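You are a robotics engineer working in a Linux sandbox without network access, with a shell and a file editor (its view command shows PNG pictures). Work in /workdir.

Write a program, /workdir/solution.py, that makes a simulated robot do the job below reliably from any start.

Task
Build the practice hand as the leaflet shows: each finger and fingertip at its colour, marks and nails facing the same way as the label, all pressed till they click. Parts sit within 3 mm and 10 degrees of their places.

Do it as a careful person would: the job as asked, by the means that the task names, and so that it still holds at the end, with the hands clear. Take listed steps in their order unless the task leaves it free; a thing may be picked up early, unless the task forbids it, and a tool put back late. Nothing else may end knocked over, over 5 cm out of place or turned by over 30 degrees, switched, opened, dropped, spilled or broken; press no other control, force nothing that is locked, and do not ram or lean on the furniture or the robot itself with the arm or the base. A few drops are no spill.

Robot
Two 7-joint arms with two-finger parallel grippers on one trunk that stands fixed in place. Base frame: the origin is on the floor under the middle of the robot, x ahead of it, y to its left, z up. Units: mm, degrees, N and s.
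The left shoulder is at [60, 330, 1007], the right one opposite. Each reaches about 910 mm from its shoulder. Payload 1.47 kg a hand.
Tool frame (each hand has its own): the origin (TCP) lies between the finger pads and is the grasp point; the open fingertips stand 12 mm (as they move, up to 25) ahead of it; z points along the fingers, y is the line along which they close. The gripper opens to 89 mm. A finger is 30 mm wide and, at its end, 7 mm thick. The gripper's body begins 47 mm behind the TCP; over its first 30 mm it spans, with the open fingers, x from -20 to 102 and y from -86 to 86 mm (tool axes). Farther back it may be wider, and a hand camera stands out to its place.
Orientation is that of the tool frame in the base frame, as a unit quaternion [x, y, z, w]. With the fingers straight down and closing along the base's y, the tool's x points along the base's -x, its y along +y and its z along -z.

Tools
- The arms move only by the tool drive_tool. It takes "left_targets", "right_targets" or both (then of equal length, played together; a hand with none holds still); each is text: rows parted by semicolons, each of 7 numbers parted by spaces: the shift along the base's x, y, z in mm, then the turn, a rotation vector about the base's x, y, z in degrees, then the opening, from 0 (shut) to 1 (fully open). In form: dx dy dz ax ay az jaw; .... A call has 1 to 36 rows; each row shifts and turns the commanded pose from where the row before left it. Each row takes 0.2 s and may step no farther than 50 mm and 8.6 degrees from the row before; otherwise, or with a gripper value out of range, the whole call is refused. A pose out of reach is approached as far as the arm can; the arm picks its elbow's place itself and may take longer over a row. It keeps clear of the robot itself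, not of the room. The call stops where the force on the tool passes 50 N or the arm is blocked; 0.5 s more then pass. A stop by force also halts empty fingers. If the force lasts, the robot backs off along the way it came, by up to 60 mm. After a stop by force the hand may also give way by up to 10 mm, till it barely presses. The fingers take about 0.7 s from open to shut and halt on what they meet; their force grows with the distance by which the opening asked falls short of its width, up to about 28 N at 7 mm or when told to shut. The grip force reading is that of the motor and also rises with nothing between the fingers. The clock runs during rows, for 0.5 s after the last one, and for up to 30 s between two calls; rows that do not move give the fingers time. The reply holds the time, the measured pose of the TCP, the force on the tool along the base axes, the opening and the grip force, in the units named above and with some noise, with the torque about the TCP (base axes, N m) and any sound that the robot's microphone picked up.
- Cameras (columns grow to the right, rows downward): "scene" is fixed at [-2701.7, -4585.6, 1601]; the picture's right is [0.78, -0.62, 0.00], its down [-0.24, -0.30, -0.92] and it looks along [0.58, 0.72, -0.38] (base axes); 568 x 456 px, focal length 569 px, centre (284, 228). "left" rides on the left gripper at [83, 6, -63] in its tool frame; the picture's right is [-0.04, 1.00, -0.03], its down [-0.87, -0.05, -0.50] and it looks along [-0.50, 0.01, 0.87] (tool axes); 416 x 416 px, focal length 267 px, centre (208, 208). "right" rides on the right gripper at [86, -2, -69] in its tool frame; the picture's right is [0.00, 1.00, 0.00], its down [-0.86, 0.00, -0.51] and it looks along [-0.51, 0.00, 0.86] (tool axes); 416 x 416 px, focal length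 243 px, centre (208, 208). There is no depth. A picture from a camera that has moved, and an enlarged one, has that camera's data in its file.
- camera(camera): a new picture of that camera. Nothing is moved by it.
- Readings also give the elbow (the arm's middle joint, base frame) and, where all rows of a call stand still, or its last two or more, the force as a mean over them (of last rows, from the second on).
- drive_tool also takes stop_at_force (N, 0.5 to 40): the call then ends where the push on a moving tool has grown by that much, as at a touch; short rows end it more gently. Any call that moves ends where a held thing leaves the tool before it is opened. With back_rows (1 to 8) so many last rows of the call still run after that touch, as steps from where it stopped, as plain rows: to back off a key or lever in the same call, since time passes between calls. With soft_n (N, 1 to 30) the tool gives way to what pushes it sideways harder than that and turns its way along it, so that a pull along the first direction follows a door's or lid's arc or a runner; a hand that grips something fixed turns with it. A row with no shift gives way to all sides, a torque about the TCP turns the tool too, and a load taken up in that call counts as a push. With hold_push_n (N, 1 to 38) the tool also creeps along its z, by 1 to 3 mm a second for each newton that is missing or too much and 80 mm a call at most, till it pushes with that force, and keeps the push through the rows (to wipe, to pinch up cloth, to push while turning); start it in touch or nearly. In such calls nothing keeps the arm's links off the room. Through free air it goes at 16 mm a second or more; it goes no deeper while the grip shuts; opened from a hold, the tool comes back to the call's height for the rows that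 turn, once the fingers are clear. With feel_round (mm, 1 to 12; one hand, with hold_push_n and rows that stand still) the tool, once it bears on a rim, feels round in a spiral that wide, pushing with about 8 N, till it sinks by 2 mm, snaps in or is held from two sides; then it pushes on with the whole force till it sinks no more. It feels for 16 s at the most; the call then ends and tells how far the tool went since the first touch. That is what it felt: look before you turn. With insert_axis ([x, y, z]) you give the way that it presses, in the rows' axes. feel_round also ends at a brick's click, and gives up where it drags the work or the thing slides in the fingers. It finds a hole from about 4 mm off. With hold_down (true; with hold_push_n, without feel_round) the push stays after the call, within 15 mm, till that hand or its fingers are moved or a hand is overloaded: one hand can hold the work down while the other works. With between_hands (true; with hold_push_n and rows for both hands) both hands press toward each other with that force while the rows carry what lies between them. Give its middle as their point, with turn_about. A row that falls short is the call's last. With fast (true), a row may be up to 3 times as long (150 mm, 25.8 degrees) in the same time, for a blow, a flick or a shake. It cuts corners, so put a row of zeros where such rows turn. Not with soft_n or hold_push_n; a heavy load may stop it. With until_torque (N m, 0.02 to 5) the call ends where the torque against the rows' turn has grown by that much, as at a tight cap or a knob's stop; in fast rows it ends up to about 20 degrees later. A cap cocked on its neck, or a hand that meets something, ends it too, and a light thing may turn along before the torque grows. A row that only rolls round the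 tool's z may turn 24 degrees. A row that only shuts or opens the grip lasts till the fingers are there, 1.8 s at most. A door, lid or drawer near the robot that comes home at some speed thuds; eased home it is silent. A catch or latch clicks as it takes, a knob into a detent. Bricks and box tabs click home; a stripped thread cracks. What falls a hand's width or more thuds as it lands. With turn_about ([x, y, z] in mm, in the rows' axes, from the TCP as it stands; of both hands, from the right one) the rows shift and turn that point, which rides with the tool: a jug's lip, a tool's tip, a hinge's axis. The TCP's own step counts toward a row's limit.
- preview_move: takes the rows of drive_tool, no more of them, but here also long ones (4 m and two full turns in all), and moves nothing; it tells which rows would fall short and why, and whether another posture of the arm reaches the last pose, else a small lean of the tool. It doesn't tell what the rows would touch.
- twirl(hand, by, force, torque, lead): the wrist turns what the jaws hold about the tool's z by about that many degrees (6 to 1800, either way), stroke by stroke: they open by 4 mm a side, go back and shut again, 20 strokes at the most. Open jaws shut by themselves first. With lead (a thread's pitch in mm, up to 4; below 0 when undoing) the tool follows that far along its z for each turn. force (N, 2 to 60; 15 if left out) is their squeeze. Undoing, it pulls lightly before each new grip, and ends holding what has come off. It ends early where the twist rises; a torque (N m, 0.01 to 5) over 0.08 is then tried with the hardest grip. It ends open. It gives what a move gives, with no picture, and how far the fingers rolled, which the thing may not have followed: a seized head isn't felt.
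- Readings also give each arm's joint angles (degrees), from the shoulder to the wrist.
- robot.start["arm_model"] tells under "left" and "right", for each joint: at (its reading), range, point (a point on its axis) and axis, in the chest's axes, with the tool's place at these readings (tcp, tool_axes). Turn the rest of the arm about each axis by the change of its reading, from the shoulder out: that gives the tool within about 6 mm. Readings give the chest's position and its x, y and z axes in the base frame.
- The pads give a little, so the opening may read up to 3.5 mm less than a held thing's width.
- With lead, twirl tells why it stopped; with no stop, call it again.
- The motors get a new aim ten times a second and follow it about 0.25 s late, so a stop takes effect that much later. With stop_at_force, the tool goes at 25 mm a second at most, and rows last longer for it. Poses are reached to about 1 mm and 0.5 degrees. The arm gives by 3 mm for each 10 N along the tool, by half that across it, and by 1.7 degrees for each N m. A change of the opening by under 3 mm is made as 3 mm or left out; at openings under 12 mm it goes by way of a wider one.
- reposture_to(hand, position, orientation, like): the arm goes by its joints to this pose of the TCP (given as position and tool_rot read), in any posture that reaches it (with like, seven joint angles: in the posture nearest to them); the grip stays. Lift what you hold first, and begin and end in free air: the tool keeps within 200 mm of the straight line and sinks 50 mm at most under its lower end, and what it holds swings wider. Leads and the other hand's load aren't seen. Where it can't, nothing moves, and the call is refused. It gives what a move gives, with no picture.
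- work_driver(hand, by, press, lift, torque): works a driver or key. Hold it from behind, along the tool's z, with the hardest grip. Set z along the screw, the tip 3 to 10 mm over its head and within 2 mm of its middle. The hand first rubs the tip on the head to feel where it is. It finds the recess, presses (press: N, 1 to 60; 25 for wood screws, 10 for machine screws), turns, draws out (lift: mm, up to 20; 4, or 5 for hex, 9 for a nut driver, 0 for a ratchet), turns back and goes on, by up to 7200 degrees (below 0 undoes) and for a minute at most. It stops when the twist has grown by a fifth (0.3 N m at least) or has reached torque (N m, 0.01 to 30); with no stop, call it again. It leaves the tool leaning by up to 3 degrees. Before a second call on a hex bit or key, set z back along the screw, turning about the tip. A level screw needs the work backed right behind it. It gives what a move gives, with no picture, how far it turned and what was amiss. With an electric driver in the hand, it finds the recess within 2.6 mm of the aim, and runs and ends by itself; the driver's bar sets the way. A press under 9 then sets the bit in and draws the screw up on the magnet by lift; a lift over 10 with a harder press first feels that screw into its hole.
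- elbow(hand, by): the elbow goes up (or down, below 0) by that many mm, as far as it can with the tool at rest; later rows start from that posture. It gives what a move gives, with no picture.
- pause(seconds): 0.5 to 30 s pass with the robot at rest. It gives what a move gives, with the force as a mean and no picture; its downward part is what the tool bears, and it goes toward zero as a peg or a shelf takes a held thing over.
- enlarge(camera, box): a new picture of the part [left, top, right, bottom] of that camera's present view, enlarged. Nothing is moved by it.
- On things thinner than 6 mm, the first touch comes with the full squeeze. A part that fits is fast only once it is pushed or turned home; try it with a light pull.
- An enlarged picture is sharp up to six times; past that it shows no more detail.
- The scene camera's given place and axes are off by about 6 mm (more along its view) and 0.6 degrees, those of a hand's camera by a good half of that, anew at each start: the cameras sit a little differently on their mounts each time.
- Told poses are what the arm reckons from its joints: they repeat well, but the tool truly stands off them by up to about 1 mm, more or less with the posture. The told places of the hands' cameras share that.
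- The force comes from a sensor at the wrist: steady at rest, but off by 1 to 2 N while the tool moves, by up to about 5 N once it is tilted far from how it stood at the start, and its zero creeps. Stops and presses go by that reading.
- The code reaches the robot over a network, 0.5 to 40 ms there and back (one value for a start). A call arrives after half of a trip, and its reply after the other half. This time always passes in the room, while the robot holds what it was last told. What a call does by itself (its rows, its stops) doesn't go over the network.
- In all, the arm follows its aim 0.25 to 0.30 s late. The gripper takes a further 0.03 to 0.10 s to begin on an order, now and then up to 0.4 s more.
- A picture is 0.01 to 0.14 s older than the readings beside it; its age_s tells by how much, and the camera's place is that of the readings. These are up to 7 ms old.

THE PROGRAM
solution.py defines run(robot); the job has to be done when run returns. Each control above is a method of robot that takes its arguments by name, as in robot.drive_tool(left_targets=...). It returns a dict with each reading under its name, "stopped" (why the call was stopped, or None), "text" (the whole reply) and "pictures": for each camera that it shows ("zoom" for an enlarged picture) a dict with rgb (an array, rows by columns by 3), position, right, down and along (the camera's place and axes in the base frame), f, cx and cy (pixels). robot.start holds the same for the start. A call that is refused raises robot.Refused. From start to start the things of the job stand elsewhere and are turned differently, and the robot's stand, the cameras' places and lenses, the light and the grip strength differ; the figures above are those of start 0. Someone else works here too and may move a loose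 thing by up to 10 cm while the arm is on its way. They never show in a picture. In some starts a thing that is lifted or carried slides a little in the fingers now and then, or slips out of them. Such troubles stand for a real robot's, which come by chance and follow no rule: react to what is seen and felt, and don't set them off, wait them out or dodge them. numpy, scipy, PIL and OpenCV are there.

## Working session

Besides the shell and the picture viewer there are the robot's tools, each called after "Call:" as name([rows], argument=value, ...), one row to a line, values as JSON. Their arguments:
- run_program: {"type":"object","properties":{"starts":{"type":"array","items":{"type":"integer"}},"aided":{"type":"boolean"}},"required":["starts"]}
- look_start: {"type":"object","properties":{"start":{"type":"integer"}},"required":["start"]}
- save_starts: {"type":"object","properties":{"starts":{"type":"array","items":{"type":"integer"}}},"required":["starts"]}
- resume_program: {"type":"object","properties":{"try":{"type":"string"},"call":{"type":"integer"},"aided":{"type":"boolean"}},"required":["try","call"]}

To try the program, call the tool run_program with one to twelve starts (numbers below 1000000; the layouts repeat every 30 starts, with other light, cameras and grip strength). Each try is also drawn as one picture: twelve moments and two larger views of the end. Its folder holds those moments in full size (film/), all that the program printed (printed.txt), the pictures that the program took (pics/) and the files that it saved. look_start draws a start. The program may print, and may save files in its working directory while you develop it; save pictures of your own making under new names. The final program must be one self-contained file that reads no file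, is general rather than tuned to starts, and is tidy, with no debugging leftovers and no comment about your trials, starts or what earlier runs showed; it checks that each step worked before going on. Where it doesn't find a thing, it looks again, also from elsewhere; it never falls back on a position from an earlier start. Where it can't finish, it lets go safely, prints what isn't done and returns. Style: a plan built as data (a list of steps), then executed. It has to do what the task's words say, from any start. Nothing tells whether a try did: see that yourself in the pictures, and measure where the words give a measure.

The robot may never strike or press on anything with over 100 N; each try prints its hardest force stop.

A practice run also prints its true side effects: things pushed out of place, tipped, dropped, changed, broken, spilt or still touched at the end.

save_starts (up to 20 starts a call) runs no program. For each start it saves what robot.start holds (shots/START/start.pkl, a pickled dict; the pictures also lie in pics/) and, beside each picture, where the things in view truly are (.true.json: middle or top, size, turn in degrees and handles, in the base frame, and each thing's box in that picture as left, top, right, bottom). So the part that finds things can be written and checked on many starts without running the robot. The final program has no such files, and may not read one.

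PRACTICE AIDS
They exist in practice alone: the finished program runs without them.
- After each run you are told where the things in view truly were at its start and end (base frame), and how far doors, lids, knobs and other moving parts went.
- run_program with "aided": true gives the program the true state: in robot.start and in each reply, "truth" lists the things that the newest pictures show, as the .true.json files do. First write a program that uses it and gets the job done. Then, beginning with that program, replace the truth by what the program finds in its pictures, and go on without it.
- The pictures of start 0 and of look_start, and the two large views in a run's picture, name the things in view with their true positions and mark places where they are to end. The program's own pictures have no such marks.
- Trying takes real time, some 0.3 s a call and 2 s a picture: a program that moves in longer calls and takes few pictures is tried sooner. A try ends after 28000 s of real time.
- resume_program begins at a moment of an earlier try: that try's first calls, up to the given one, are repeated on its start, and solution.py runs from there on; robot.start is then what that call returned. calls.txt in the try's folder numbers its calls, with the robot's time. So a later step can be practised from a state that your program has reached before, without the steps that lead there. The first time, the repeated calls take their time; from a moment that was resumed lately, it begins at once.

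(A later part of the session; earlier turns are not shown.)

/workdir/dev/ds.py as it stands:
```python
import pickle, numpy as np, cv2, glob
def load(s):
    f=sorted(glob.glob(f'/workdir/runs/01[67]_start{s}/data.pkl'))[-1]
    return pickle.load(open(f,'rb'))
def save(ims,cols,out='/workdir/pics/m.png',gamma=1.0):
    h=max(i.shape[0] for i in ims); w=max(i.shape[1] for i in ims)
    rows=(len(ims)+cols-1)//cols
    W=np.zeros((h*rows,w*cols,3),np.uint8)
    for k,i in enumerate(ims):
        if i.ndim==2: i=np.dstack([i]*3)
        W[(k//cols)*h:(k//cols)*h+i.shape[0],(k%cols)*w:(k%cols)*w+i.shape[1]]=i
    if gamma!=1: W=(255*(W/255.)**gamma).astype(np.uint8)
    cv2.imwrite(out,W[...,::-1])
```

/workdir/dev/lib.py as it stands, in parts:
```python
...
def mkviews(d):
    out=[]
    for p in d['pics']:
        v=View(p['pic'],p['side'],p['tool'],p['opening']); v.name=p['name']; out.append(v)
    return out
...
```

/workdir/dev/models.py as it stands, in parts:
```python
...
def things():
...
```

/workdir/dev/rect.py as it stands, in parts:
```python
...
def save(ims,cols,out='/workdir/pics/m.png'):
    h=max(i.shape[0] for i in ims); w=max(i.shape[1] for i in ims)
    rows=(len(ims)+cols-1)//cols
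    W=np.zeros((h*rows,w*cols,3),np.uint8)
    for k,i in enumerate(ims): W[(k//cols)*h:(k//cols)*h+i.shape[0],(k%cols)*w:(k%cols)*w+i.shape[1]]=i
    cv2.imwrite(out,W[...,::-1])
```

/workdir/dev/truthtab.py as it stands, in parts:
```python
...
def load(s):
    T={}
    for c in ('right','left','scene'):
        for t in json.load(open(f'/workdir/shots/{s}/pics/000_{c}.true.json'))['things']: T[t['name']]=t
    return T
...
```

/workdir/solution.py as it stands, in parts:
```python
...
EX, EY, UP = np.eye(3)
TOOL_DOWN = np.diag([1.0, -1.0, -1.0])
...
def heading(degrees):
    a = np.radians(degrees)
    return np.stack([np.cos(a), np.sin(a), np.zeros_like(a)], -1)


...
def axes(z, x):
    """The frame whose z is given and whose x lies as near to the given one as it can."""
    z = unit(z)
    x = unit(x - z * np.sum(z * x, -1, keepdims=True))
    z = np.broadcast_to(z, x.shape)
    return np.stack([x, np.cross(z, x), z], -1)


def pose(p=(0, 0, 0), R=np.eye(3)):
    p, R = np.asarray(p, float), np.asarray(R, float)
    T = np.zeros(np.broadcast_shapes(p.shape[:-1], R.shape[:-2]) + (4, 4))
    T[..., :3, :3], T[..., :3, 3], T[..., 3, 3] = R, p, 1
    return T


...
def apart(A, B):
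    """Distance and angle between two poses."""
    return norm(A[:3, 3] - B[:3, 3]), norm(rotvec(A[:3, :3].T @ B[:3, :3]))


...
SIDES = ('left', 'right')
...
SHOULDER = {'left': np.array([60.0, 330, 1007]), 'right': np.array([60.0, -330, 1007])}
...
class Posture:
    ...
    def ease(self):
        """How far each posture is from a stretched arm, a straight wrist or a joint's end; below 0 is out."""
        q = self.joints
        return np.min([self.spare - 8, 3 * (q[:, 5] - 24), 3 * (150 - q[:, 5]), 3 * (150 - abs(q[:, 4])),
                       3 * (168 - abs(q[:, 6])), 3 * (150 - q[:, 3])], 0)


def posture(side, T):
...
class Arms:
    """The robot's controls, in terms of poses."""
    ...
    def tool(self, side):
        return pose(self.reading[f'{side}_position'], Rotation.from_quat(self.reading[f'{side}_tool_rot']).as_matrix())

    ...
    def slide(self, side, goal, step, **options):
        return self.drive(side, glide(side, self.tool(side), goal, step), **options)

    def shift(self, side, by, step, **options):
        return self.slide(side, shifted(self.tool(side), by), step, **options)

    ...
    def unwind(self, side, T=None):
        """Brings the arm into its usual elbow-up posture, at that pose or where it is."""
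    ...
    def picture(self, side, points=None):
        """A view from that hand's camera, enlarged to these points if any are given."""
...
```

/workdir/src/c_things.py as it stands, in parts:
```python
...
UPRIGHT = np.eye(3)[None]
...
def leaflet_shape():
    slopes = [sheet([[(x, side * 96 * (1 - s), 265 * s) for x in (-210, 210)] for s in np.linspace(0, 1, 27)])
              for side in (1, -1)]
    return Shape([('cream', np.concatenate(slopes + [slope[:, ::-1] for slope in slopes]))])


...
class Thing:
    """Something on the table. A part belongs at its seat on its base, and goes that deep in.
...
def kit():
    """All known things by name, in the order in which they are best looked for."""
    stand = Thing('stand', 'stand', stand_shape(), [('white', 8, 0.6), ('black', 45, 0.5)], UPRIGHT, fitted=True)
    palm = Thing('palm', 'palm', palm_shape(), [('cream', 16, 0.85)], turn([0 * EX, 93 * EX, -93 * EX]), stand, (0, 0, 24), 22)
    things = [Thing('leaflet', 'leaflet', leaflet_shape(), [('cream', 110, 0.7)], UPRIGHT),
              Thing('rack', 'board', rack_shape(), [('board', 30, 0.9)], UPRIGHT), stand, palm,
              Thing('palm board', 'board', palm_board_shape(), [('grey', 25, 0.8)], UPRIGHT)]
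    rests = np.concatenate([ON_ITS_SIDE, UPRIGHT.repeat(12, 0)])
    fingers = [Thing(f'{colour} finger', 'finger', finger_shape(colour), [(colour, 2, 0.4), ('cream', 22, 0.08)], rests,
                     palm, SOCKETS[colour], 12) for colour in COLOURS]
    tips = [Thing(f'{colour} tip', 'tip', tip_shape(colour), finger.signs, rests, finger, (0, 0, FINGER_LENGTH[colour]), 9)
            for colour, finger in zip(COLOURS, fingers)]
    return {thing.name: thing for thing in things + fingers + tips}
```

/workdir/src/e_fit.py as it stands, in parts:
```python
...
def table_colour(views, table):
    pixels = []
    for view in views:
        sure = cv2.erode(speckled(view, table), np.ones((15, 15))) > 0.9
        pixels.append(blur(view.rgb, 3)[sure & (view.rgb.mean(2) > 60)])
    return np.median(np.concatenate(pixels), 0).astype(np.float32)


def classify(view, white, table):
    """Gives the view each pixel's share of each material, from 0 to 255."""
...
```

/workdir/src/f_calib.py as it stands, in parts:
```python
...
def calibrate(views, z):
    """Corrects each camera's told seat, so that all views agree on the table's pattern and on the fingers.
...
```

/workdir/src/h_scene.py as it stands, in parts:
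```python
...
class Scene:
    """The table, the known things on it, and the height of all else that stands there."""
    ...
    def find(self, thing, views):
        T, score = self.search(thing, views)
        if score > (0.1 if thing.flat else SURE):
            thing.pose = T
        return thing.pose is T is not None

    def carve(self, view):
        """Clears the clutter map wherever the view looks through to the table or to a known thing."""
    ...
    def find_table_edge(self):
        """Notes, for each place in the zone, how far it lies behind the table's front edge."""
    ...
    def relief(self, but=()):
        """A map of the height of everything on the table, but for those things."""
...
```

```bash
cd /workdir; cat src/g_find.py src/h_scene.py src/k_arms.py
```

```text
# ---------------------------------------------------------------- finding a shape in the views

GAIN = np.array([{'cream': 1, 'board': 0.3, 'grey': 1.5, 'black': 0.5, 'white': 3, 'hole': 0.5}.get(name, 3) for name in MATERIALS])


@dataclass
class Specks:
    """For each of many directions: points that a shape shows from there, and a ring of points around it.

    The worth of a point is the area it stands for; the ring's is negative."""
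    directions: np.ndarray
    points: np.ndarray
    material: np.ndarray
    worth: np.ndarray


@cache
def specks(shape, count=24, size=72):
    k = np.arange(64)
    height = 1 - (k + 0.5) / 32
    directions = heading(k * 137.508) * np.sqrt(1 - height**2)[:, None] + height[:, None] * UP
    grain, far = 2.4 * shape.radius / size, 12 * shape.radius
    kinds, rows = list(dict.fromkeys(shape.material)), []
    for direction in directions:
        view = View(dict(rgb=np.zeros((size, size, 3)), f=far / grain, cx=size / 2, cy=size / 2, along=-direction,
                         right=np.cross(direction, (0.1, 0.2, 1)), position=shape.middle + far * direction))
        face, depth = render(view, shape, np.eye(4))
        outside, nearest = ndimage.distance_transform_edt(face < 0, return_indices=True)
        regions = [((face >= 0) & (shape.material[face] == kind), kind, GAIN[kind]) for kind in kinds]
        row = []
        for region, kind, gain in regions + [((outside > 1.2) & (outside < 3.7), kinds[0], -0.7 * GAIN[kinds[0]])]:
            at = np.argwhere(region)
            worth = gain * len(at) * grain**2 / count
            at = RANDOM.permutation(at)[np.arange(count) % len(at)] if len(at) else np.zeros((count, 2), int)
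            points = place(view.camera, view.sightlines(at[:, ::-1]) * depth[tuple(nearest)][tuple(at.T)][:, None])
            row.append(np.column_stack([points, np.full(count, kind), np.full(count, worth)]))
        rows.append(np.concatenate(row))
    rows = np.array(rows, np.float32)
    return Specks(directions, rows[..., :3], rows[..., 3].astype(int), rows[..., 4])


def evidence(shape, poses, views, covers):
    """For each pose: how much the views speak for it, and how much they could at best."""
    model, total, most = specks(shape), np.zeros(len(poses)), np.zeros(len(poses))
    middles = point(poses, shape.middle)
    for view, cover in zip(views, covers):
        seen = np.flatnonzero(view.glimpses(middles, shape.radius))
        local = (invert(view.camera) @ poses[seen]).astype(np.float32)
        k = ((point(invert(local), (0, 0, 0)) - shape.middle) @ model.directions.T).argmax(1)
        points = model.points[k] @ local[:, :3, :3].swapaxes(1, 2) + local[:, None, :3, 3]
        at = (view.pixels(points) + 0.5).astype(int)
        inside = np.clip(at, 0, view.size - 1)
        pixel = inside[..., 1] * view.size[0] + inside[..., 0]
        worth = model.worth[k] * (np.all(at == inside, -1) & (cover.ravel()[pixel] > points[..., 2] - 4))
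        share = view.share.ravel()[pixel * len(MATERIALS) + model.material[k]] / 255
        total[seen] += np.sum(worth * np.where(worth > 0, 2 * share - 1, share), 1)
        most[seen] += np.sum(np.maximum(worth, 0), 1)
    return total, most


def seeds(view, cover, signs, table):
    """Pixels around which each sign's material has at least its share within its width."""
    good = cover > 50
    for material, width, share in signs:
        good &= cv2.blur(view.share[..., MATERIALS.index(material)], window(view, table, width).shape) > 255 * share
    return np.argwhere(good)[:, ::-1]


def guesses(thing, views, covers, ground, count=3000):
    """Resting poses that put a point of the thing's telling material on a pixel of that material."""
    model, kind = specks(thing.shape), MATERIALS.index(thing.signs[0][0])
    anchors, found = model.points[(model.material == kind) & (model.worth > 0)], [np.zeros((0, 4, 4))]
    pixels = [seeds(view, cover, thing.signs, ground.table) for view, cover in zip(views, covers)]
    weights = np.sqrt([len(at) for at in pixels])
    for view, at, n in zip(views, pixels, (count * weights / max(weights.sum(), 1)).astype(int)):
        if n:
            T = pose(R=turn(RANDOM.uniform(0, 360, (n, 1)) * UP) @ RANDOM.choice(thing.rests, n))
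            anchor, at = (T[:, :3, :3] @ RANDOM.choice(anchors, n)[..., None])[..., 0], RANDOM.choice(at, n)
            T[:, 2, 3] = ground.table - place(T, thing.hull)[..., 2].min(1)
            for _ in range(2):
                T[:, :3, 3] = view.on_level(at, T[:, 2, 3] + anchor[:, 2]) - anchor
                T[:, 2, 3] -= ground.gap(thing, T)
            found.append(T)
    return np.concatenate(found)


def crowding(points, width):
    """For each point, how many earlier ones lie in the same square of that width."""
    square = (points[:, :2] // width) @ (1000, 1)
    order = np.argsort(square, kind='stable')
    count = np.empty(len(points))
    count[order] = np.arange(len(points)) - np.searchsorted(square[order], square[order])
    return count


def climb(thing, poses, worth, keep=160):
    """The best poses after a search uphill in worth from the most promising ones."""
    values, size = worth(poses), thing.shape.radius
    for scale in (1, 1, 0.7, 0.7, 0.5, 0.5, 0.35, 0.25, 0.15):
        best = np.argsort(-values)
        best = best[crowding(point(poses[best], thing.shape.middle), 1.5 * size) < keep / 3][:keep]
        poses, values, keep = poses[best], values[best], max(int(keep * 0.65), 12)
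        jolt = scale * RANDOM.normal(size=(len(poses), 14, 6)) * (RANDOM.random((len(poses), 14, 6)) < 0.6)
        tipping = 0 if thing.flat else 1
        R = turn((jolt[..., 3:] * [7 * tipping, 7 * tipping, 15]).reshape(-1, 3)).reshape(-1, 14, 3, 3) @ poses[:, None, :3, :3]
        if thing.round:
            R = R @ turn(scale * RANDOM.normal(size=(R.size // 9, 1)) * 35 * UP).reshape(R.shape)
        middles = point(poses, thing.shape.middle)[:, None] + jolt[..., :3] * (1.5 + size / 14) * [1, 1, 0.6 * tipping]
        tried = pose(middles - R @ thing.shape.middle, R)
        gained = worth(tried.reshape(-1, 4, 4)).reshape(-1, 14)
        best = np.arange(len(poses)), gained.argmax(1)
        better = gained[best] > values
        poses[better], values[better] = tried[best][better], gained[best][better]
    return poses[np.argsort(-values)]


def agreement(thing, T, views, covers):
    """How well the views bear this pose out, from -1 to 1; what is barely in view scores near 0."""
    shape, total, most = thing.shape, 0, 0.3 * thing.shape.radius**2
    own = [MATERIALS.index(material) for material, _, _ in thing.signs if thing.base]
    for view, cover in zip(views, covers):
        face, depth = render(view, shape, T)
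        seen = (face >= 0) & (depth < cover + 0.5)
        if not seen.any():
            continue
        material, grain = shape.material[face[seen]], depth[seen].mean() / view.f
        total += grain**2 * GAIN[material] @ (view.share[seen][np.arange(len(material)), material] / 127.5 - 1)
        most += grain**2 * GAIN[material].sum()
        off = grain * cv2.distanceTransform((face < 0).astype(np.uint8), cv2.DIST_L2, 3)
        beside = (off > 0.6 + grain) & (off < 3 + grain) & (cover > depth[seen].max())
        total -= grain**2 * view.share[beside][:, own].sum(0) @ GAIN[own] / 510
    return total / most


# ---------------------------------------------------------------- what is where

SURE = 0.4
CLUTTER_STEP, CLUTTER_TOP = 5, 280


def cells(points):
    """Row and column of each point in the zone's maps of square millimetres."""
    at = np.clip(points[..., :2] - ZONE[0] + 0.5, 0, ZONE[1] - ZONE[0] - 1).astype(int)
    return at[..., 0], at[..., 1]


def disc(radius):
    return (norm(lattice(*[range(-int(radius), int(radius) + 1)] * 2)) <= radius).reshape(-1, 2 * int(radius) + 1).astype(np.uint8)


def heights_of(triangles, floor):
    """A map of the zone with the height of whatever is uppermost."""
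    heights, tops = np.full((ZONE[1] - ZONE[0]).astype(int), floor, np.float32), triangles[..., 2].max(1)
    corners = np.rint(16 * (triangles[..., :2] - ZONE[0])[..., ::-1]).astype(np.int32, order='C')
    for k in np.argsort(tops):
        cv2.fillConvexPoly(heights, corners[k], max(float(tops[k]), floor), shift=4)
    return heights


class Scene:
    """The table, the known things on it, and the height of all else that stands there."""

    def __init__(self, table):
        self.table, self.things = table, kit()
        self.grid = zone_grid(CLUTTER_STEP, 0)
        self.clutter = np.full(self.grid.shape[:2], CLUTTER_TOP, np.float32)
        self.bare = np.zeros(self.grid.shape[:2])
        self.inland = None

    def known(self, but=()):
        return [thing for thing in self.things.values() if thing.pose is not None and thing not in but]

    def ground(self, points):
        """The height of the table, or of a board on it, under these points."""
        height = np.full(points.shape[:-1], self.table)
        for board in self.known():
            if board.kind == 'board':
                local = (points - board.pose[:3, 3]) @ board.pose[:3, :2]
                height[np.all(abs(local) < board.shape.high[:2], -1)] = self.table + BOARD_THICKNESS
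        return height

    def gap(self, thing, poses):
        points = place(poses, thing.hull)
        return (points[..., 2] - (self.table if thing.flat else self.ground(points))).min(-1)

    def depths(self, view, things):
        layers = [render(view, thing.shape, thing.pose)[1] + 5 * (thing.kind == 'board')
                  for thing in things if view.glimpses(thing.middle, thing.shape.radius)]
        return np.min(layers + [np.full(view.size[::-1], NOTHING)], 0)

    def cover(self, view, but):
        """For each pixel, how deep the nearest of the gripper's fingers and the other things lies."""
        hand = render(view, boxes_shape(finger_boxes(view.opening)), view.tool)[1]
        return np.minimum(cv2.erode(hand, disc(view.f / 160)), self.depths(view, self.known(but)))

    def settle(self, thing, T, views, covers, leeway=None, frame=np.eye(3)):
        """The best pose near T, and its score. A round part is also tried turned about its axis."""
        leeway = leeway or ((12, 12, 1, 0.1, 0.1, 10) if thing.flat else (8, 8, 2, 15, 15, 20))
        wide = 3 + thing.shape.radius / 18
        poses = [fit(thing.shape, T, views, covers, leeway, frame, (wide, wide, wide / 2, 2, 1.2, 0.7))]
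        if thing.round:
            turned = poses[0] @ pose(R=turn(np.arange(30, 360, 30)[:, None] * UP))
            rival = max(turned, key=lambda T: agreement(thing, T, views, covers))
            poses.append(fit(thing.shape, rival, views, covers, leeway, frame, (2, 2, 1.2, 0.7)))
        scores = [agreement(thing, T, views, covers) - 0.01 * k for k, T in enumerate(poses)]
        return poses[np.argmax(scores)], max(scores)

    def search(self, thing, views):
        """The likeliest pose of a resting thing anywhere in these views, and its score."""
        solids = [other for other in self.known([thing]) if other.kind not in ('board', 'stand')]
        covers = [self.cover(view, [thing]) for view in views]
        free = [cover * (self.depths(view, solids) >= NOTHING) for view, cover in zip(views, covers)]

        def worth(poses):
            total, most = evidence(thing.shape, poses, views, free)
            return total / (most + 3 * thing.shape.radius**2) - 0.3 * np.log1p((self.gap(thing, poses) / 15)**2)

        poses, found = guesses(thing, views, free, self), [(None, -1)]
        poses = climb(thing, poses, worth) if len(poses) else poses
        while len(poses) and len(found) < 4 and (len(found) == 1 or worth(poses[:1])[0] > 0.1):
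            middles = point(poses, thing.shape.middle)
            near = [k for k, view in enumerate(views) if view.glimpses(middles[0], thing.shape.radius)]
            found.append(self.settle(thing, poses[0], [views[k] for k in near], [covers[k] for k in near]))
            poses = poses[norm(place(poses, thing.hull) - place(poses[0], thing.hull)).mean(1) > 0.6 * thing.shape.radius]
        return max(found, key=lambda pair: pair[1])

    def find(self, thing, views):
        T, score = self.search(thing, views)
        if score > (0.1 if thing.flat else SURE):
            thing.pose = T
        return thing.pose is T is not None

    def carve(self, view):
        """Clears the clutter map wherever the view looks through to the table or to a known thing."""
        pixels = lattice(*map(range, view.size)).reshape(*view.size, 2).swapaxes(0, 1)
        depth = (view.on_level(pixels, self.table) - view.eye) @ view.camera[:3, 2]
        hand = self.cover(view, self.known()) < NOTHING
        bare = cv2.blur(view.share[..., MATERIALS.index('table')], window(view, self.table, 12).shape) > 130
        plain = bare & ~hand
        for thing in self.known():
            face, near = render(view, thing.shape, thing.pose)
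            front = (face >= 0) & (near < depth)
            plain[front], bare[front], depth[front] = True, False, near[front]
        plain = cv2.morphologyEx(plain.astype(np.uint8), cv2.MORPH_CLOSE, window(view, self.table, 7))
        depth = np.where((plain > 0) & ~hand, depth, 0).astype(np.float32)
        for height in range(0, CLUTTER_TOP, 8):
            points = self.grid + (self.table + height) * UP
            ahead = (points - view.eye) @ view.camera[:3, 2]
            clear = (ahead > 20) & (sample(depth, view.project(points)) > ahead - 8)
            self.clutter[clear] = np.minimum(self.clutter[clear], height)
        self.bare += sample(np.where(bare, 1, -1 + plain).astype(np.float32) * ~hand, view.project(self.grid + self.table * UP))

    def find_table_edge(self):
        """Notes, for each place in the zone, how far it lies behind the table's front edge."""
        votes, best = np.sign(self.bare).ravel(), []
        for direction in heading(np.arange(-40.0, 41)):
            along = self.grid.reshape(-1, 3) @ direction
            order = np.argsort(-along)
            behind = np.cumsum(np.where(votes > 0, 1, 0.4 * votes)[order])
            best.append((behind.max(), along[order][behind.argmax()], direction))
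        _, edge, direction = max(best, key=lambda entry: entry[0])
        self.inland = (zone_grid(1, 0) @ direction - edge).astype(np.float32)

    def relief(self, but=()):
        """A map of the height of everything on the table, but for those things."""
        things = self.known(but)
        triangles = [place(thing.pose, thing.shape.corners) for thing in things]
        triangles += [place(thing.pose, PALM_POST.corners) for thing in things if thing.name == 'palm board']
        heights = heights_of(np.concatenate(triangles), self.table)
        under = cv2.dilate(heights, disc(9))[::CLUTTER_STEP, ::CLUTTER_STEP] > self.table + 1
        self.clutter[under | (self.inland[::CLUTTER_STEP, ::CLUTTER_STEP] < 12)] = 0
        clutter = cv2.resize(cv2.medianBlur(self.clutter, 3), heights.shape[::-1], interpolation=cv2.INTER_NEAREST)
        return np.maximum(heights, self.table + clutter, dtype=np.float32)


# ---------------------------------------------------------------- driving the arms

class Setback(Exception):
    """Something went otherwise than planned; a new look and a new try may mend it."""


class Arms:
    """The robot's controls, in terms of poses."""

    def __init__(self, robot):
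        self.robot, self.reading = robot, robot.start
        self.jaw = {side: self.opening(side) for side in SIDES}
        self.lens = {side: View(robot.start['pictures'][side]) for side in SIDES}
        self.mount = {side: invert(self.tool(side)) @ self.lens[side].told for side in SIDES}
        self.correction = dict.fromkeys(SIDES, np.eye(4))

    def tool(self, side):
        return pose(self.reading[f'{side}_position'], Rotation.from_quat(self.reading[f'{side}_tool_rot']).as_matrix())

    def opening(self, side):
        return self.reading[f'{side}_opening']

    def force(self, side):
        return np.array(self.reading[f'{side}_wrist_force'])

    def heard(self, sound):
        return any(sound in line for line in self.reading['text'].splitlines() if 'heard' in line)

    def drive(self, side, poses=(), still=2, **options):
        """Runs through the poses, a row each, and then stands still for some rows. Tells why it stopped, if it did."""
        poses = list(poses)
        poses += [poses[-1] if poses else self.tool(side)] * still
        while poses:
            track = np.array([self.tool(side)] + poses[:34])
            turns = rotvec(track[1:, :3, :3] @ track[:-1, :3, :3].swapaxes(1, 2))
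            rows = np.column_stack([np.diff(track[:, :3, 3], axis=0), turns])
            parts = int(max(norm(rows[0, :3]) / 49, norm(turns[0]) / 8.5)) + 1
            if parts > 3:
                return 'off its way'
            rows = [rows[0] / parts] * parts + list(rows[1:])
            text = ';'.join(' '.join(f'{value:.3f}' for value in (*row, self.jaw[side] / FULL_OPENING)) for row in rows)
            self.reading = self.robot.drive_tool(**{f'{side}_targets': text}, **options)
            if self.reading['stopped']:
                return self.reading['stopped']
            del poses[:34]

    def slide(self, side, goal, step, **options):
        return self.drive(side, glide(side, self.tool(side), goal, step), **options)

    def shift(self, side, by, step, **options):
        return self.slide(side, shifted(self.tool(side), by), step, **options)

    def set_jaw(self, side, opening):
        self.jaw[side] = min(opening, FULL_OPENING)
        self.drive(side, still=3)
        return self.opening(side)

    def unwind(self, side, T=None):
        """Brings the arm into its usual elbow-up posture, at that pose or where it is."""
        T = self.tool(side) if T is None else T
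        joints = posture(side, T).joints[0]
        if abs(joints - self.reading[f'{side}_joint angles']).max() > 40:
            with suppress(self.robot.Refused):
                self.reading = self.robot.reposture_to(hand=side, position=T[:3, 3].tolist(), like=joints.tolist(),
                                                       orientation=Rotation.from_matrix(T[:3, :3]).as_quat().tolist())

    def picture(self, side, points=None):
        """A view from that hand's camera, enlarged to these points if any are given."""
        lens = self.lens[side]
        lens.camera = self.tool(side) @ self.mount[side] @ self.correction[side]
        at = np.array([(0, 0), lens.size]) if points is None else np.clip(lens.project(points), 0, lens.size)
        half = int(np.clip(np.ptp(at, axis=0).max(), lens.size[0] / 6, lens.size[0]) / 2)
        middle = np.clip((at.min(0) + at.max(0)) / 2, half, lens.size - half).astype(int)
        reply = self.robot.enlarge(camera=side, box=np.append(middle - half, middle + half).tolist())
        picture = reply['pictures']['zoom']
        return View(picture, side, camera_pose(picture) @ invert(self.mount[side]), self.opening(side), self.correction[side])
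```

```bash
cd /workdir; cat dev/lib.py dev/par.sh dev/t_find.py dev/collect.py; cat /tmp/x.py; ls runs | tail -30; ls runs/018_start1
```

```text
import glob, sys, pickle, time, os
sys.path.insert(0,'/workdir/dev')
_src=''.join(open(f).read() for f in sorted(glob.glob('/workdir/src/*.py')))
open(f'/tmp/cat_{os.getpid()}.py','w').write(_src)
exec(compile(_src,f'/tmp/cat_{os.getpid()}.py','exec'))
from ds import load, save
np.set_printoptions(precision=2,suppress=True,linewidth=170)
STARTS=list(range(10))+list(range(40,50))
def mkviews(d):
    out=[]
    for p in d['pics']:
        v=View(p['pic'],p['side'],p['tool'],p['opening']); v.name=p['name']; out.append(v)
    return out
def prep(s,cal=True):
    d=load(s); V=mkviews(d); z=d['truth']['practice hand stand']['foot_top_z'][0]
    Z=[v for v in V if v.name!='start' and (v.name!='wide' or s>=10)]
    W={sd:table_colour([v for v in Z if v.side==sd and not v.name.startswith('close')],z) for sd in SIDES}
    W0={sd:table_colour([v for v in V if v.side==sd and v.name=='wide'],z) for sd in SIDES}
    if cal:
        c,z=pickle.load(open('/workdir/dev/cal.pkl','rb'))[s]
        for v in V: v.camera=v.told@c[v.side]
    for v in V[2:]: classify(v,(W if v in Z else W0)[v.side],z)
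    return d['truth'],V[2:],z
PAL=np.array([(255,0,0),(255,220,0),(0,200,180),(150,0,255),(255,0,200),(255,255,200),(0,90,255),(0,200,0),(0,0,0),(0,0,0),(0,0,0),(70,70,70)],float)
def shares(v): return (v.share/255@PAL[:v.share.shape[2]]).clip(0,255).astype(np.uint8)
def fingers(o): return boxes_shape(finger_boxes(o))
FAR=np.full((416,416),1e5)
def draw(view,items,scale=2,crop=None,gamma=0.75):
    im=cv2.resize((255*(view.rgb/255)**gamma).astype(np.uint8),None,fx=scale,fy=scale,interpolation=cv2.INTER_CUBIC); pts=[]
    for sh,T in items:
        o=outline(view,sh,T,FAR,3000)
        for p in o.at: im[int((p[1]+.5)*scale),int((p[0]+.5)*scale)]=(0,255,0); 
        pts.append(o.at)
    if crop:
        pts=np.concatenate(pts)
        if len(pts)<5: return np.zeros((crop,crop,3),np.uint8)
        c=(pts.min(0)+pts.max(0))/2*scale; c=np.clip(c,crop/2,416*scale-crop/2).astype(int)-crop//2
        im=im[c[1]:c[1]+crop,c[0]:c[0]+crop]
    return im
TN={'leaflet':'practice hand leaflet','rack':'pink parts board','stand':'practice hand stand','palm':'plastic palm','palm board':'grey parts board','red finger':'plastic thumb','yellow finger':'plastic index finger','teal finger':'plastic long finger','purple finger':'plastic ring finger','pink finger':'plastic little finger',**{c+' tip':c+' fingertip' for c in COLOURS}}
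#!/bin/bash
# usage: par.sh script [starts...]   runs in two processes
export OMP_NUM_THREADS=1 OPENBLAS_NUM_THREADS=1
s=$1; shift; a=("$@"); [ ${#a[@]} = 0 ] && a=(0 1 2 3 4 5 6 7 8 9 40 41 42 43 44 45 46 47 48 49)
n=$(( (${#a[@]}+1)/2 ))
python3 $s ${a[@]:0:$n} > /tmp/pa.txt 2>&1 & python3 $s ${a[@]:$n} > /tmp/pb.txt 2>&1; wait; cat /tmp/pa.txt /tmp/pb.txt
exec(open('/workdir/dev/lib.py').read())
K=kit()
for s in map(int,sys.argv[1:]):
    tr,V,z=prep(s); S=Scene(z); t0=time.time(); I=pickle.load(open(f'dev/inst_{s}.pkl','rb'))
    S.things=K; line=[]
    for th in K.values(): th.pose=None
    for th in K.values():
        vs=[v for v in V if (v.name=='wide' if not th.round else v.name=='board')]
        T,q=S.search(th,vs); n=TN[th.name]
        if T is None: line.append(th.name+' NONE'); continue
        if q>0: th.pose=T
        e=norm(point(T,th.shape.middle)-tr[n]['centre']) if n in tr else 0
        a=apart(T,I[n])[1] if n in I and th.name!='palm board' else 0
        line.append(('%s %.0fmm %.0fdeg '%(th.name.upper(),e,a) if e>5 or a>10 else '')+'%.2f'%q)
    print(s,'%.0fs'%(time.time()-t0),' | '.join(line),flush=True)
    pickle.dump({n:t.pose for n,t in K.items()},open(f'dev/found_{s}.pkl','wb'))
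import pickle, time
def run(robot):
    st={s:robot.start for s in SIDES}
    def cur(s):
        r=st[s]; return pose(r[s+'_position'],Rotation.from_quat(r[s+'_tool_rot']).as_matrix())
    mount={}
    pics=[]
    def keep(s,p,name):
        pics.append(dict(side=s,name=name,tool=cur(s),pic=p,opening=st[s][s+'_opening'],q=st[s][s+'_joint angles']))
    for s in SIDES:
        p=robot.start['pictures'][s]; mount[s]=invert(cur(s))@pose(p['position'],np.column_stack([p['right'],p['down'],p['along']])); keep(s,p,'start')
    def go(s,T,jaw=1.0):
        path=glide(s,cur(s),T); prev=cur(s); rows=[]
        for P in path:
            rows.append([*(P[:3,3]-prev[:3,3]),*rotvec(P[:3,:3]@prev[:3,:3].T),jaw]); prev=P
        rows+=[[0]*6+[jaw]]*2
        for i in range(0,len(rows),36):
            st[s]=robot.drive_tool(**{s+'_targets':';'.join(' '.join('%.3f'%v for v in r) for r in rows[i:i+36])})
        if 'reach' in st[s]['text']: print(s,np.round(apart(cur(s),T),2),posture(s,T).joints[0].round(),st[s][s+'_joint angles'],[l for l in st[s]['text'].split('\n') if 'reach' in l])
    def view(s,target,az,tilt,dist,yaw):
        d=heading(az)*np.sin(np.radians(tilt))-UP*np.cos(np.radians(tilt))
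        ray=mount[s][:3,:3]@unit([0,-0.21,1])
        R=axes(d,heading(yaw))@axes(ray,EX).T
        return pose(np.array(target)-d*dist-R@mount[s][:3,3],R)
    truth={}
    def snap(s,name,box=None):
        r=robot.enlarge(camera=s,box=box) if box else robot.camera(camera=s)
        for t in r.get('truth',[]): truth[t['name']]=t
        keep(s,r['pictures']['zoom' if box else s],name)
    for t in robot.start.get('truth',[]): truth[t['name']]=t
    def fix(s,T):
        q=posture(s,T).joints[0]
        if abs(q-st[s][s+'_joint angles']).max()>25:
            try: st[s]=robot.reposture_to(hand=s,position=T[:3,3].tolist(),orientation=Rotation.from_matrix(T[:3,:3]).as_quat().tolist(),like=q.tolist())
            except robot.Refused as e: print('refused',s,e)
    def zoom(s,name,target,size):
        f=robot.start['pictures'][s]['f']; d=point(invert(cur(s)@mount[s]),target)
        u,v=208+f*d[:2]/d[2]; h=int(np.clip(f*size/2/d[2],35,208))
        if not(0<u<416 and 0<v<416): return
        u,v=int(np.clip(u,h,416-h)),int(np.clip(v,h,416-h)); snap(s,name,[u-h,v-h,u+h,v+h])
    V={'right':[((640,-270,760),75,16,350,10),((640,-170,760),-75,16,350,90),((640,-40,760),30,14,350,-50)],
       'left':[((630,80,760),-35,16,440,50),((610,220,760),-100,14,420,-100),((650,380,760),25,12,440,0)]}
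    for s in SIDES[::-1]:
        for k,v in enumerate(V[s]):
            T=view(s,*v)
            if k==0: fix(s,T)
            go(s,T); fix(s,T); st[s]=robot.pause(seconds=0.5)
            snap(s,'wide',[0,0,416,416])
            if s=='right' or k==0:
                b=truth['pink parts board']
                for e in (-1,1): zoom(s,'board',np.array(b['centre'])+e*95*heading(b['yaw']),270)
            if s=='left':
                for n in ('practice hand stand','plastic palm'):
                    if n in truth: zoom(s,n.split()[-1],truth[n]['centre'],200)
        if s=='right':
            rng=np.random.default_rng(int(b['centre'][0]))
            names=[n for n in truth if 'finger' in n or 'thumb' in n]
            for n in rng.permutation(names)[:4]:
                c=np.array(truth[n]['centre'])
                for k in range(2):
                    R=leaning([rng.uniform(-12,12),rng.uniform(-20,0),0],rng.uniform(-60,90))
                    T=pose(c-R[:,2]*(125+40*k),R)
                    if T[2,3]<b['foot_top_z'][0]+125: T[2,3]=b['foot_top_z'][0]+125
                    if posture(s,T).ease()[0]<0 or T[1,3]>truth['practice hand stand']['centre'][1]-20: continue
                    go(s,T); fix(s,T); zoom(s,'close '+n,c,110)
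            go(s,pose([500,-400,1000],leaning([0,0,0],0)))
    pickle.dump(dict(pics=pics,truth=truth),open('data.pkl','wb'))

import pickle
def run(robot):
    A=Arms(robot); s='left'; log=[]
    P=min((np.array(T) for T in PALMS), key=lambda T:norm(point(T,(-16.6,0,56))-[t for t in robot.start['truth'] if t['name']=='plastic palm'][0]['centre']))
    A.shift(s,(1120-A.tool(s)[2,3])*UP,40); A.unwind(s,pose((400,330,1120),TOOL_DOWN))
    A.unwind('right',pose((330,-420,1100),TOOL_DOWN))
    best=None
    for th,phi in product((90,270),(45,-55,55)):
        R=turn(th*UP)@turn(phi*EY)@TOOL_DOWN; sg=np.sign(phi); d=5
        h=29.5-(8+d)/np.tan(np.radians(abs(phi)))
        G=pose(turn(th*UP)@[-sg*d,0,h]-R@[-15*sg,0,finger_reach(56)],R); T=P@G
        e=posture(s,T).ease()[0]
        if T[2,2]<-.3: print(th,phi,e)
        if T[2,2]<-.3 and (best is None or e>best[0]+40 ): best=(e,G,phi)
    G=best[1]; T=P@G; print('phi',best[2])
    def rep(n): print(n,A.reading['stopped'],A.tool(s)[:3,3],A.opening(s),A.force(s),A.reading[s+'_torque'],A.heard(''))
    A.slide(s,shifted(T,140*UP),35); rep('above'); A.set_jaw(s,64); log.append(A.picture(s).rgb)
    A.slide(s,shifted(T,40*UP),30); A.slide(s,T,4,stop_at_force=5); rep('down'); print(T[:3,3]); A.set_jaw(s,0); rep('shut'); log.append(A.picture(s).rgb)
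    A.shift(s,100*UP,15); A.drive(s,still=4); rep('up'); log.append(A.picture(s).rgb)
    z=P[2,3]-19
    C=pose((P[0,3]-20,P[1,3]-10,z),turn(np.arange(0,360,10)[:,None]*UP))@G
    C=C[np.argmax(posture(s,C).ease().clip(-99,70)+40*C[:,1,2])]
    A.slide(s,shifted(C,110*UP),25); rep('turned'); log.append(A.picture(s).rgb)
    A.drive(s,still=25); log.append(A.picture(s).rgb)
    cv2.imwrite('m.png',np.hstack(log)[...,::-1])
011_start2
012_start2
013_start0
013_start18
013_start8
014_start0
015_start0
016_start0
016_start1
016_start2
016_start3
016_start4
016_start5
016_start6
016_start7
016_start8
016_start9
017_start40
017_start41
017_start42
017_start43
017_start44
017_start45
017_start46
017_start47
017_start48
017_start49
018_start1
018_start3
018_start42
calls.txt
film
film.png
m.png
pics
printed.txt
solution.py
```

View /workdir/runs/018_start3/m.png

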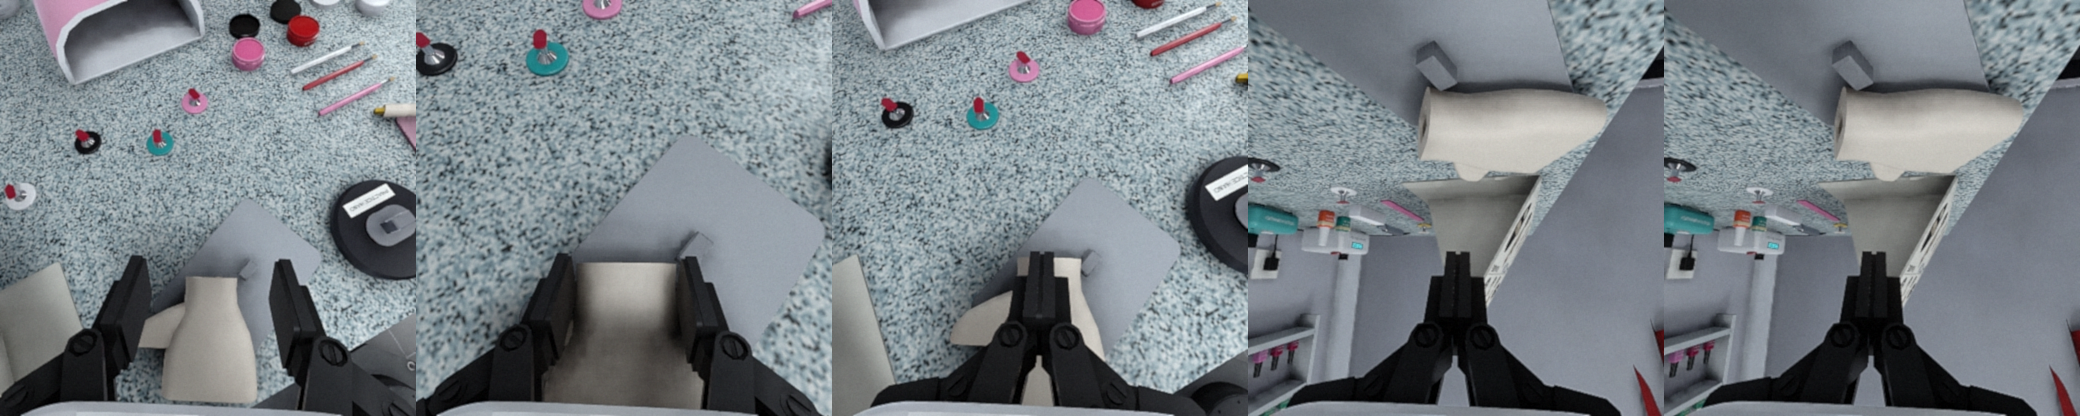

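View /workdir/runs/018_start1/m.png

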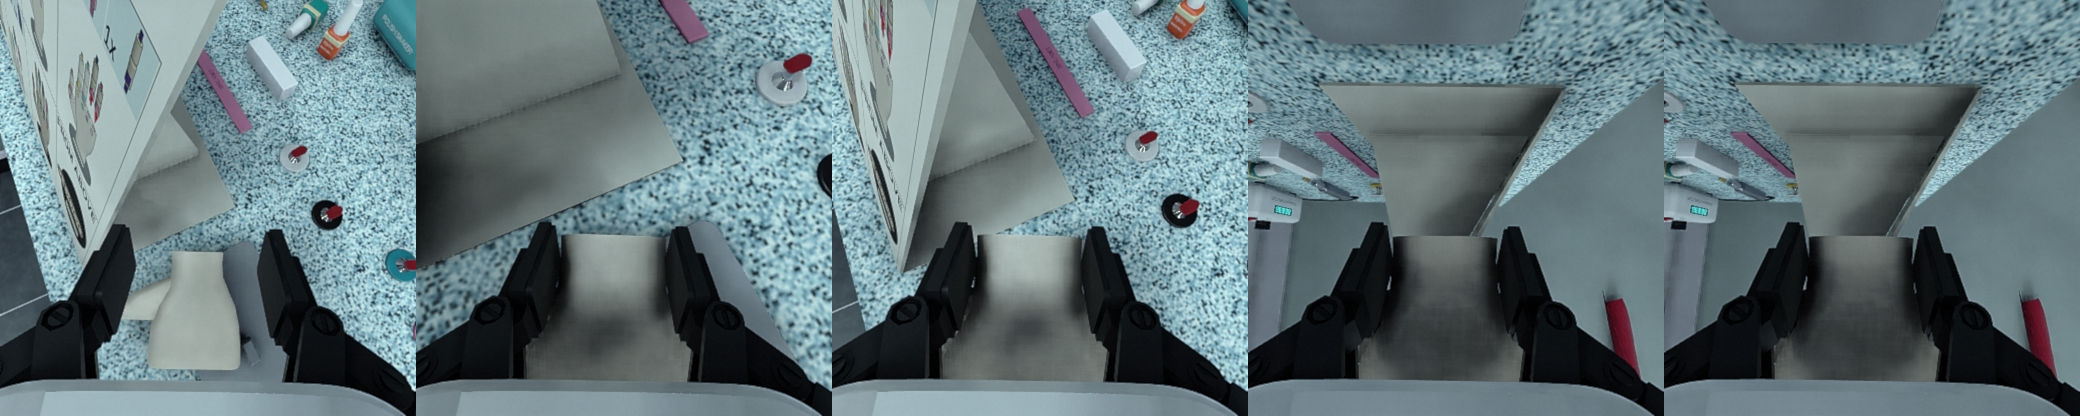

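```bash
cd /workdir; cat dev/ds.py; cat > /tmp/x.py <<'EOF'

import pickle
PARKED = {side: pose((330, 420 * np.sign(SHOULDER[side][1]), 1120), TOOL_DOWN) for side in SIDES}
LOOKOUTS = {'right': [(680, -300, 350, 60, 18, 0), (680, -130, 350, -60, 18, 75), (660, -20, 350, 45, 18, -60), (640, -220, 350, 0, 5, -30)],
            'left': [(660, 40, 430, -45, 18, 45), (640, 200, 420, -100, 12, -95), (680, 330, 440, 60, 20, 0), (660, 400, 440, 0, 10, 70)]}
def aimed(mount, target, distance, azimuth, tilt, yaw):
    tilt=np.radians(tilt)
    sight = heading(azimuth) * np.sin(tilt) - UP * np.cos(tilt)
    R = axes(sight, heading(yaw)) @ axes(mount[:3, :3] @ (0, -0.21, 1), EX).T
    return pose(target - sight * distance - R @ mount[:3, 3], R)
def run(robot):
    A=Arms(robot); pics=[]
    for s in SIDES:
        A.shift(s,(1120-A.tool(s)[2,3])*UP,40); A.unwind(s,PARKED[s]); A.slide(s,PARKED[s],40)
    for s in SIDES:
        for x,y,*rest in LOOKOUTS[s]:
            T=aimed(A.mount[s],np.array([x,y,760.]),*rest)
            r=A.slide(s,T,40); A.unwind(s,T); v=A.picture(s)
            print(s,r,T[:3,3].round(),np.round(apart(T,A.tool(s)),1),posture(s,T).ease().round())
            pics.append(dict(side=s,name='wide',tool=v.tool,opening=v.opening,pic=dict(rgb=v.rgb,f=v.f,cx=v.centre[0]+.5,cy=v.centre[1]+.5,position=v.told[:3,3],along=v.told[:3,2],right=v.told[:3,0])))
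        A.slide(s,PARKED[s],40)
    pickle.dump(dict(pics=pics),open('data.pkl','wb'))
EOF
cat src/*.py /tmp/x.py > solution.py
```

```text
import pickle, numpy as np, cv2, glob
def load(s):
    f=sorted(glob.glob(f'/workdir/runs/01[67]_start{s}/data.pkl'))[-1]
    return pickle.load(open(f,'rb'))
def save(ims,cols,out='/workdir/pics/m.png',gamma=1.0):
    h=max(i.shape[0] for i in ims); w=max(i.shape[1] for i in ims)
    rows=(len(ims)+cols-1)//cols
    W=np.zeros((h*rows,w*cols,3),np.uint8)
    for k,i in enumerate(ims):
        if i.ndim==2: i=np.dstack([i]*3)
        W[(k//cols)*h:(k//cols)*h+i.shape[0],(k%cols)*w:(k%cols)*w+i.shape[1]]=i
    if gamma!=1: W=(255*(W/255.)**gamma).astype(np.uint8)
    cv2.imwrite(out,W[...,::-1])
```

Call:
run_program(starts=[60,61], aided=true)

```text
start 60: the program ran to its end; ended at 49 s after 25 calls; force stops 0; side effects: none; picture: runs/019_start60/film.png
truly, at the start (base frame, mm): practice hand stand middle [629.0, 219.0, 780.0], turned 90.0 degrees; plastic palm middle [688.0, 431.0, 779.0], turned -30.0 degrees; plastic thumb middle [564.0, 17.0, 771.0], turned -12.0 degrees; plastic index finger middle [645.0, 23.0, 771.0], turned -11.0 degrees; plastic long finger middle [658.0, -174.0, 803.0], turned -78.0 degrees; plastic ring finger middle [673.0, -19.0, 801.0], turned -80.0 degrees; plastic little finger middle [636.0, -43.0, 771.0], turned 144.0 degrees; red fingertip middle [599.0, -85.0, 780.0], turned 99.0 degrees; yellow fingertip middle [607.0, 4.0, 771.0], turned 18.0 degrees; teal fingertip middle [566.0, -137.0, 771.0], turned -15.0 degrees; purple fingertip middle [587.0, -102.0, 771.0], turned 153.0 degrees; pink fingertip middle [576.0, -47.0, 780.0], turned 83.0 degrees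; pink parts board middle [636.0, -71.0, 766.0], turned -88.0 degrees
truly, at the end (base frame, mm): practice hand stand middle [629.0, 219.0, 780.0], turned 90.0 degrees; plastic palm middle [688.0, 431.0, 779.0], turned -30.0 degrees; plastic thumb middle [564.0, 17.0, 771.0], turned -12.0 degrees; plastic index finger middle [645.0, 23.0, 771.0], turned -11.0 degrees; plastic long finger middle [658.0, -174.0, 803.0], turned -78.0 degrees; plastic ring finger middle [673.0, -19.0, 801.0], turned -80.0 degrees; plastic little finger middle [636.0, -43.0, 771.0], turned 144.0 degrees; red fingertip middle [599.0, -85.0, 780.0], turned 99.0 degrees; yellow fingertip middle [607.0, 4.0, 771.0], turned 18.0 degrees; teal fingertip middle [566.0, -137.0, 771.0], turned -15.0 degrees; purple fingertip middle [587.0, -102.0, 771.0], turned 153.0 degrees; pink fingertip middle [576.0, -47.0, 780.0], turned 83.0 degrees
left None [ 541.   64. 1082.] [0.4 0.3] [85.]
left None [ 654.  333. 1066.] [1.8 0.3] [19.]
left None [ 555.  228. 1075.] [0.3 0.4] [80.]
left None [ 580.  336. 1099.] [0.6 0.2] [120.]
right None [ 578. -363.  993.] [0.6 0.5] [34.]
right None [ 619. -120. 1015.] [0.5 0.2] [106.]
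right None [ 574.  -20. 1008.] [0.7 0.3] [72.]
right None [ 564. -186. 1009.] [0.3 0.4] [55.]

start 61: the program ran to its end; ended at 49 s after 25 calls; force stops 0; side effects: none; picture: runs/019_start61/film.png
truly, at the start (base frame, mm): practice hand stand middle [607.0, 75.0, 785.0], turned -157.0 degrees; plastic palm middle [572.0, 364.0, 784.0], turned -26.0 degrees; plastic thumb middle [515.0, -56.0, 776.0], turned 49.0 degrees; plastic index finger middle [657.0, -77.0, 776.0], turned -9.0 degrees; plastic long finger middle [643.0, -268.0, 809.0], turned -85.0 degrees; plastic ring finger middle [630.0, -119.0, 806.0], turned -92.0 degrees; plastic little finger middle [664.0, -154.0, 776.0], turned -151.0 degrees; red fingertip middle [583.0, -125.0, 776.0], turned 158.0 degrees; yellow fingertip middle [577.0, -291.0, 776.0], turned -130.0 degrees; teal fingertip middle [608.0, -264.0, 776.0], turned 124.0 degrees; purple fingertip middle [594.0, -85.0, 776.0], turned -1.0 degrees; pink fingertip middle [475.0, -227.0, 770.0], turned -177.0 degrees; pink parts board middle [594.0, -172.0, 771.0], turned -85.0 degrees; cotton pad middle [774.0, -314.0, 765.0], its own corners [[739.0, -292.0, 765.0], [749.0, -341.0, 765.0], [810.0, -336.0, 765.0], [799.0, -287.0, 765.0]], 100% lying open; cotton pad middle [774.0, -245.0, 765.0], its own corners [[743.0, -217.0, 765.0], [744.0, -266.0, 765.0], [805.0, -273.0, 765.0], [803.0, -223.0, 765.0]], 100% lying open; instrument tray middle [722.0, -483.0, 777.0], turned -36.0 degrees
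truly, at the end (base frame, mm): practice hand stand middle [607.0, 75.0, 785.0], turned -157.0 degrees; plastic palm middle [572.0, 364.0, 784.0], turned -26.0 degrees; plastic thumb middle [515.0, -56.0, 776.0], turned 49.0 degrees; plastic index finger middle [657.0, -77.0, 776.0], turned -9.0 degrees; plastic long finger middle [643.0, -268.0, 809.0], turned -85.0 degrees; plastic ring finger middle [630.0, -119.0, 806.0], turned -92.0 degrees; plastic little finger middle [664.0, -154.0, 776.0], turned -151.0 degrees; red fingertip middle [583.0, -125.0, 776.0], turned 158.0 degrees; yellow fingertip middle [577.0, -291.0, 776.0], turned -130.0 degrees; teal fingertip middle [608.0, -264.0, 776.0], turned 124.0 degrees; purple fingertip middle [594.0, -85.0, 776.0], turned -1.0 degrees; pink fingertip middle [475.0, -227.0, 770.0], turned -177.0 degrees; practice hand leaflet middle [580.0, 650.0, 894.0], turned -90.0 degrees
truly, parts that move: acetone pump slides from 0 (shut) to 8 (open) mm: -0 at the start, -0 to -0 on the way, -0 at the end
left None [ 541.   64. 1087.] [0.6 0.2] [90.]
left None [ 653.  334. 1071.] [1.7 0.2] [21.]
left None [ 553.  224. 1079.] [1.2 0.3] [91.]
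left None [ 581.  335. 1104.] [1.  0.2] [126.]
right None [ 585. -367.  996.] [0.6 0.6] [13.]
right None [ 625. -113. 1016.] [0.2 0.6] [80.]
right None [ 574.  -29. 1008.] [0.9 0.3] [96.]
right None [ 569. -193. 1011.] [1.1 0.2] [69.]
```

```bash
cd /workdir; python3 - <<'EOF'
import re
p='src/c_things.py'; s=open(p).read()
s=re.sub(r"def leaflet_shape\(\):.*?\n\n\n","",s,flags=re.S)
s=s.replace("""[Thing('leaflet', 'leaflet', leaflet_shape(), [('cream', 110, 0.7)], UPRIGHT),
              Thing('rack'""","[Thing('rack'")
open(p,'w').write(s)
p='src/e_fit.py'; s=open(p).read(); s=re.sub(r"    global SHIFTS.*\n","",s); open(p,'w').write(s)
p='src/f_calib.py'; s=open(p).read(); s=re.sub(r"    global D.*\n","",s); open(p,'w').write(s)
EOF
cat >> dev/lib.py <<'EOF'
TRUTHS=pickle.load(open('/workdir/dev/truths.pkl','rb'))
def truth(s): return TRUTHS[s%30 if s%30<10 else s%30+30]
def inst(s): return pickle.load(open(f'/workdir/dev/inst_{s%30 if s%30<10 else s%30+30}.pkl','rb'))
def wide(s):
    f=sorted(glob.glob(f'/workdir/runs/01[79]_start{s}/data.pkl'))[-1]
    V=[v for v in mkviews(pickle.load(open(f,'rb'))) if v.name=='wide']
    cf=f'/tmp/cal_{s}.pkl'
    if not os.path.exists(cf): pickle.dump(calibrate(V,760),open(cf,'wb'))
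    c,z=pickle.load(open(cf,'rb'))
    for sd in SIDES:
        own=[v for v in V if v.side==sd]; W=table_colour(own,z)
        for v in own: v.camera=v.told@c[sd]; classify(v,W,z)
    return V,z
def show_relief(S):
    h=S.relief()-S.table
    im=cv2.applyColorMap((np.sqrt(h.clip(0,280)/280)*255).astype(np.uint8),cv2.COLORMAP_TURBO)[...,::-1].copy()
    im[abs(S.inland)<1.5]=255
    return cv2.resize(im[::-1,::-1],None,fx=.5,fy=.5,interpolation=cv2.INTER_AREA)
EOF
cat > /tmp/t.py <<'EOF'
exec(open('/workdir/dev/lib.py').read())
print(list(TRUTHS)); print(TRUTHS[0]['plastic palm'])
ims=[]
for s in (60,61):
    V,z=wide(s); S=Scene(z); t0=time.time(); print(z,truth(s)['practice hand stand'])
    for v in V: S.carve(v)
    S.find_table_edge(); print(time.time()-t0)
    for n in ('rack','stand','palm','palm board'): print(n,S.find(S.things[n],V),S.things[n].middle)
    for v in V: S.carve(v)
    ims.append(show_relief(S))
save(ims,2,'pics/n.png'); save([v.rgb for v in V],4)
EOF
export OMP_NUM_THREADS=1 OPENBLAS_NUM_THREADS=1; python3 /tmp/t.py
```

```text
[0, 1, 2, 3, 4, 5, 6, 7, 8, 9, 40, 41, 42, 43, 44, 45, 46, 47, 48, 49]
{'name': 'plastic palm', 'centre': [687.0, 431.0, 779.0], 'size': [126.0, 38.0, 112.0], 'yaw': -30.0, 'tilt': 94, 'foot_top_z': [757.0, 802.0]}Traceback (most recent call last):
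  File "/tmp/t.py", line 5, in <module>
    V,z=wide(s); S=Scene(z); t0=time.time(); print(z,truth(s)['practice hand stand'])
        ~~~~^^^
  File "<string>", line 48, in wide
  File "/tmp/cat_1688.py", line 697, in calibrate
    tips = np.array([finger_tips([view for view in views if view.side == side]) for side in SIDES])
                     ~~~~~~~~~~~^^^^^^^^^^^^^^^^^^^^^^^^^^^^^^^^^^^^^^^^^^^^^^^
  File "/tmp/cat_1688.py", line 680, in finger_tips
    view.rgb, view.share = np.max([v.rgb for v in views], 0), np.min([v.share for v in views], 0)
                                                              ~~~~~~^^^^^^^^^^^^^^^^^^^^^^^^^^^^^
    return _wrapreduction(a, np.minimum, 'min', axis, None, out,
                          keepdims=keepdims, initial=initial, where=where)
    return ufunc.reduce(obj, axis, dtype, out, **passkwargs)
           ~~~~~~~~~~~~^^^^^^^^^^^^^^^^^^^^^^^^^^^^^^^^^^^^^
TypeError: '<=' not supported between instances of 'NoneType' and 'NoneType'
```

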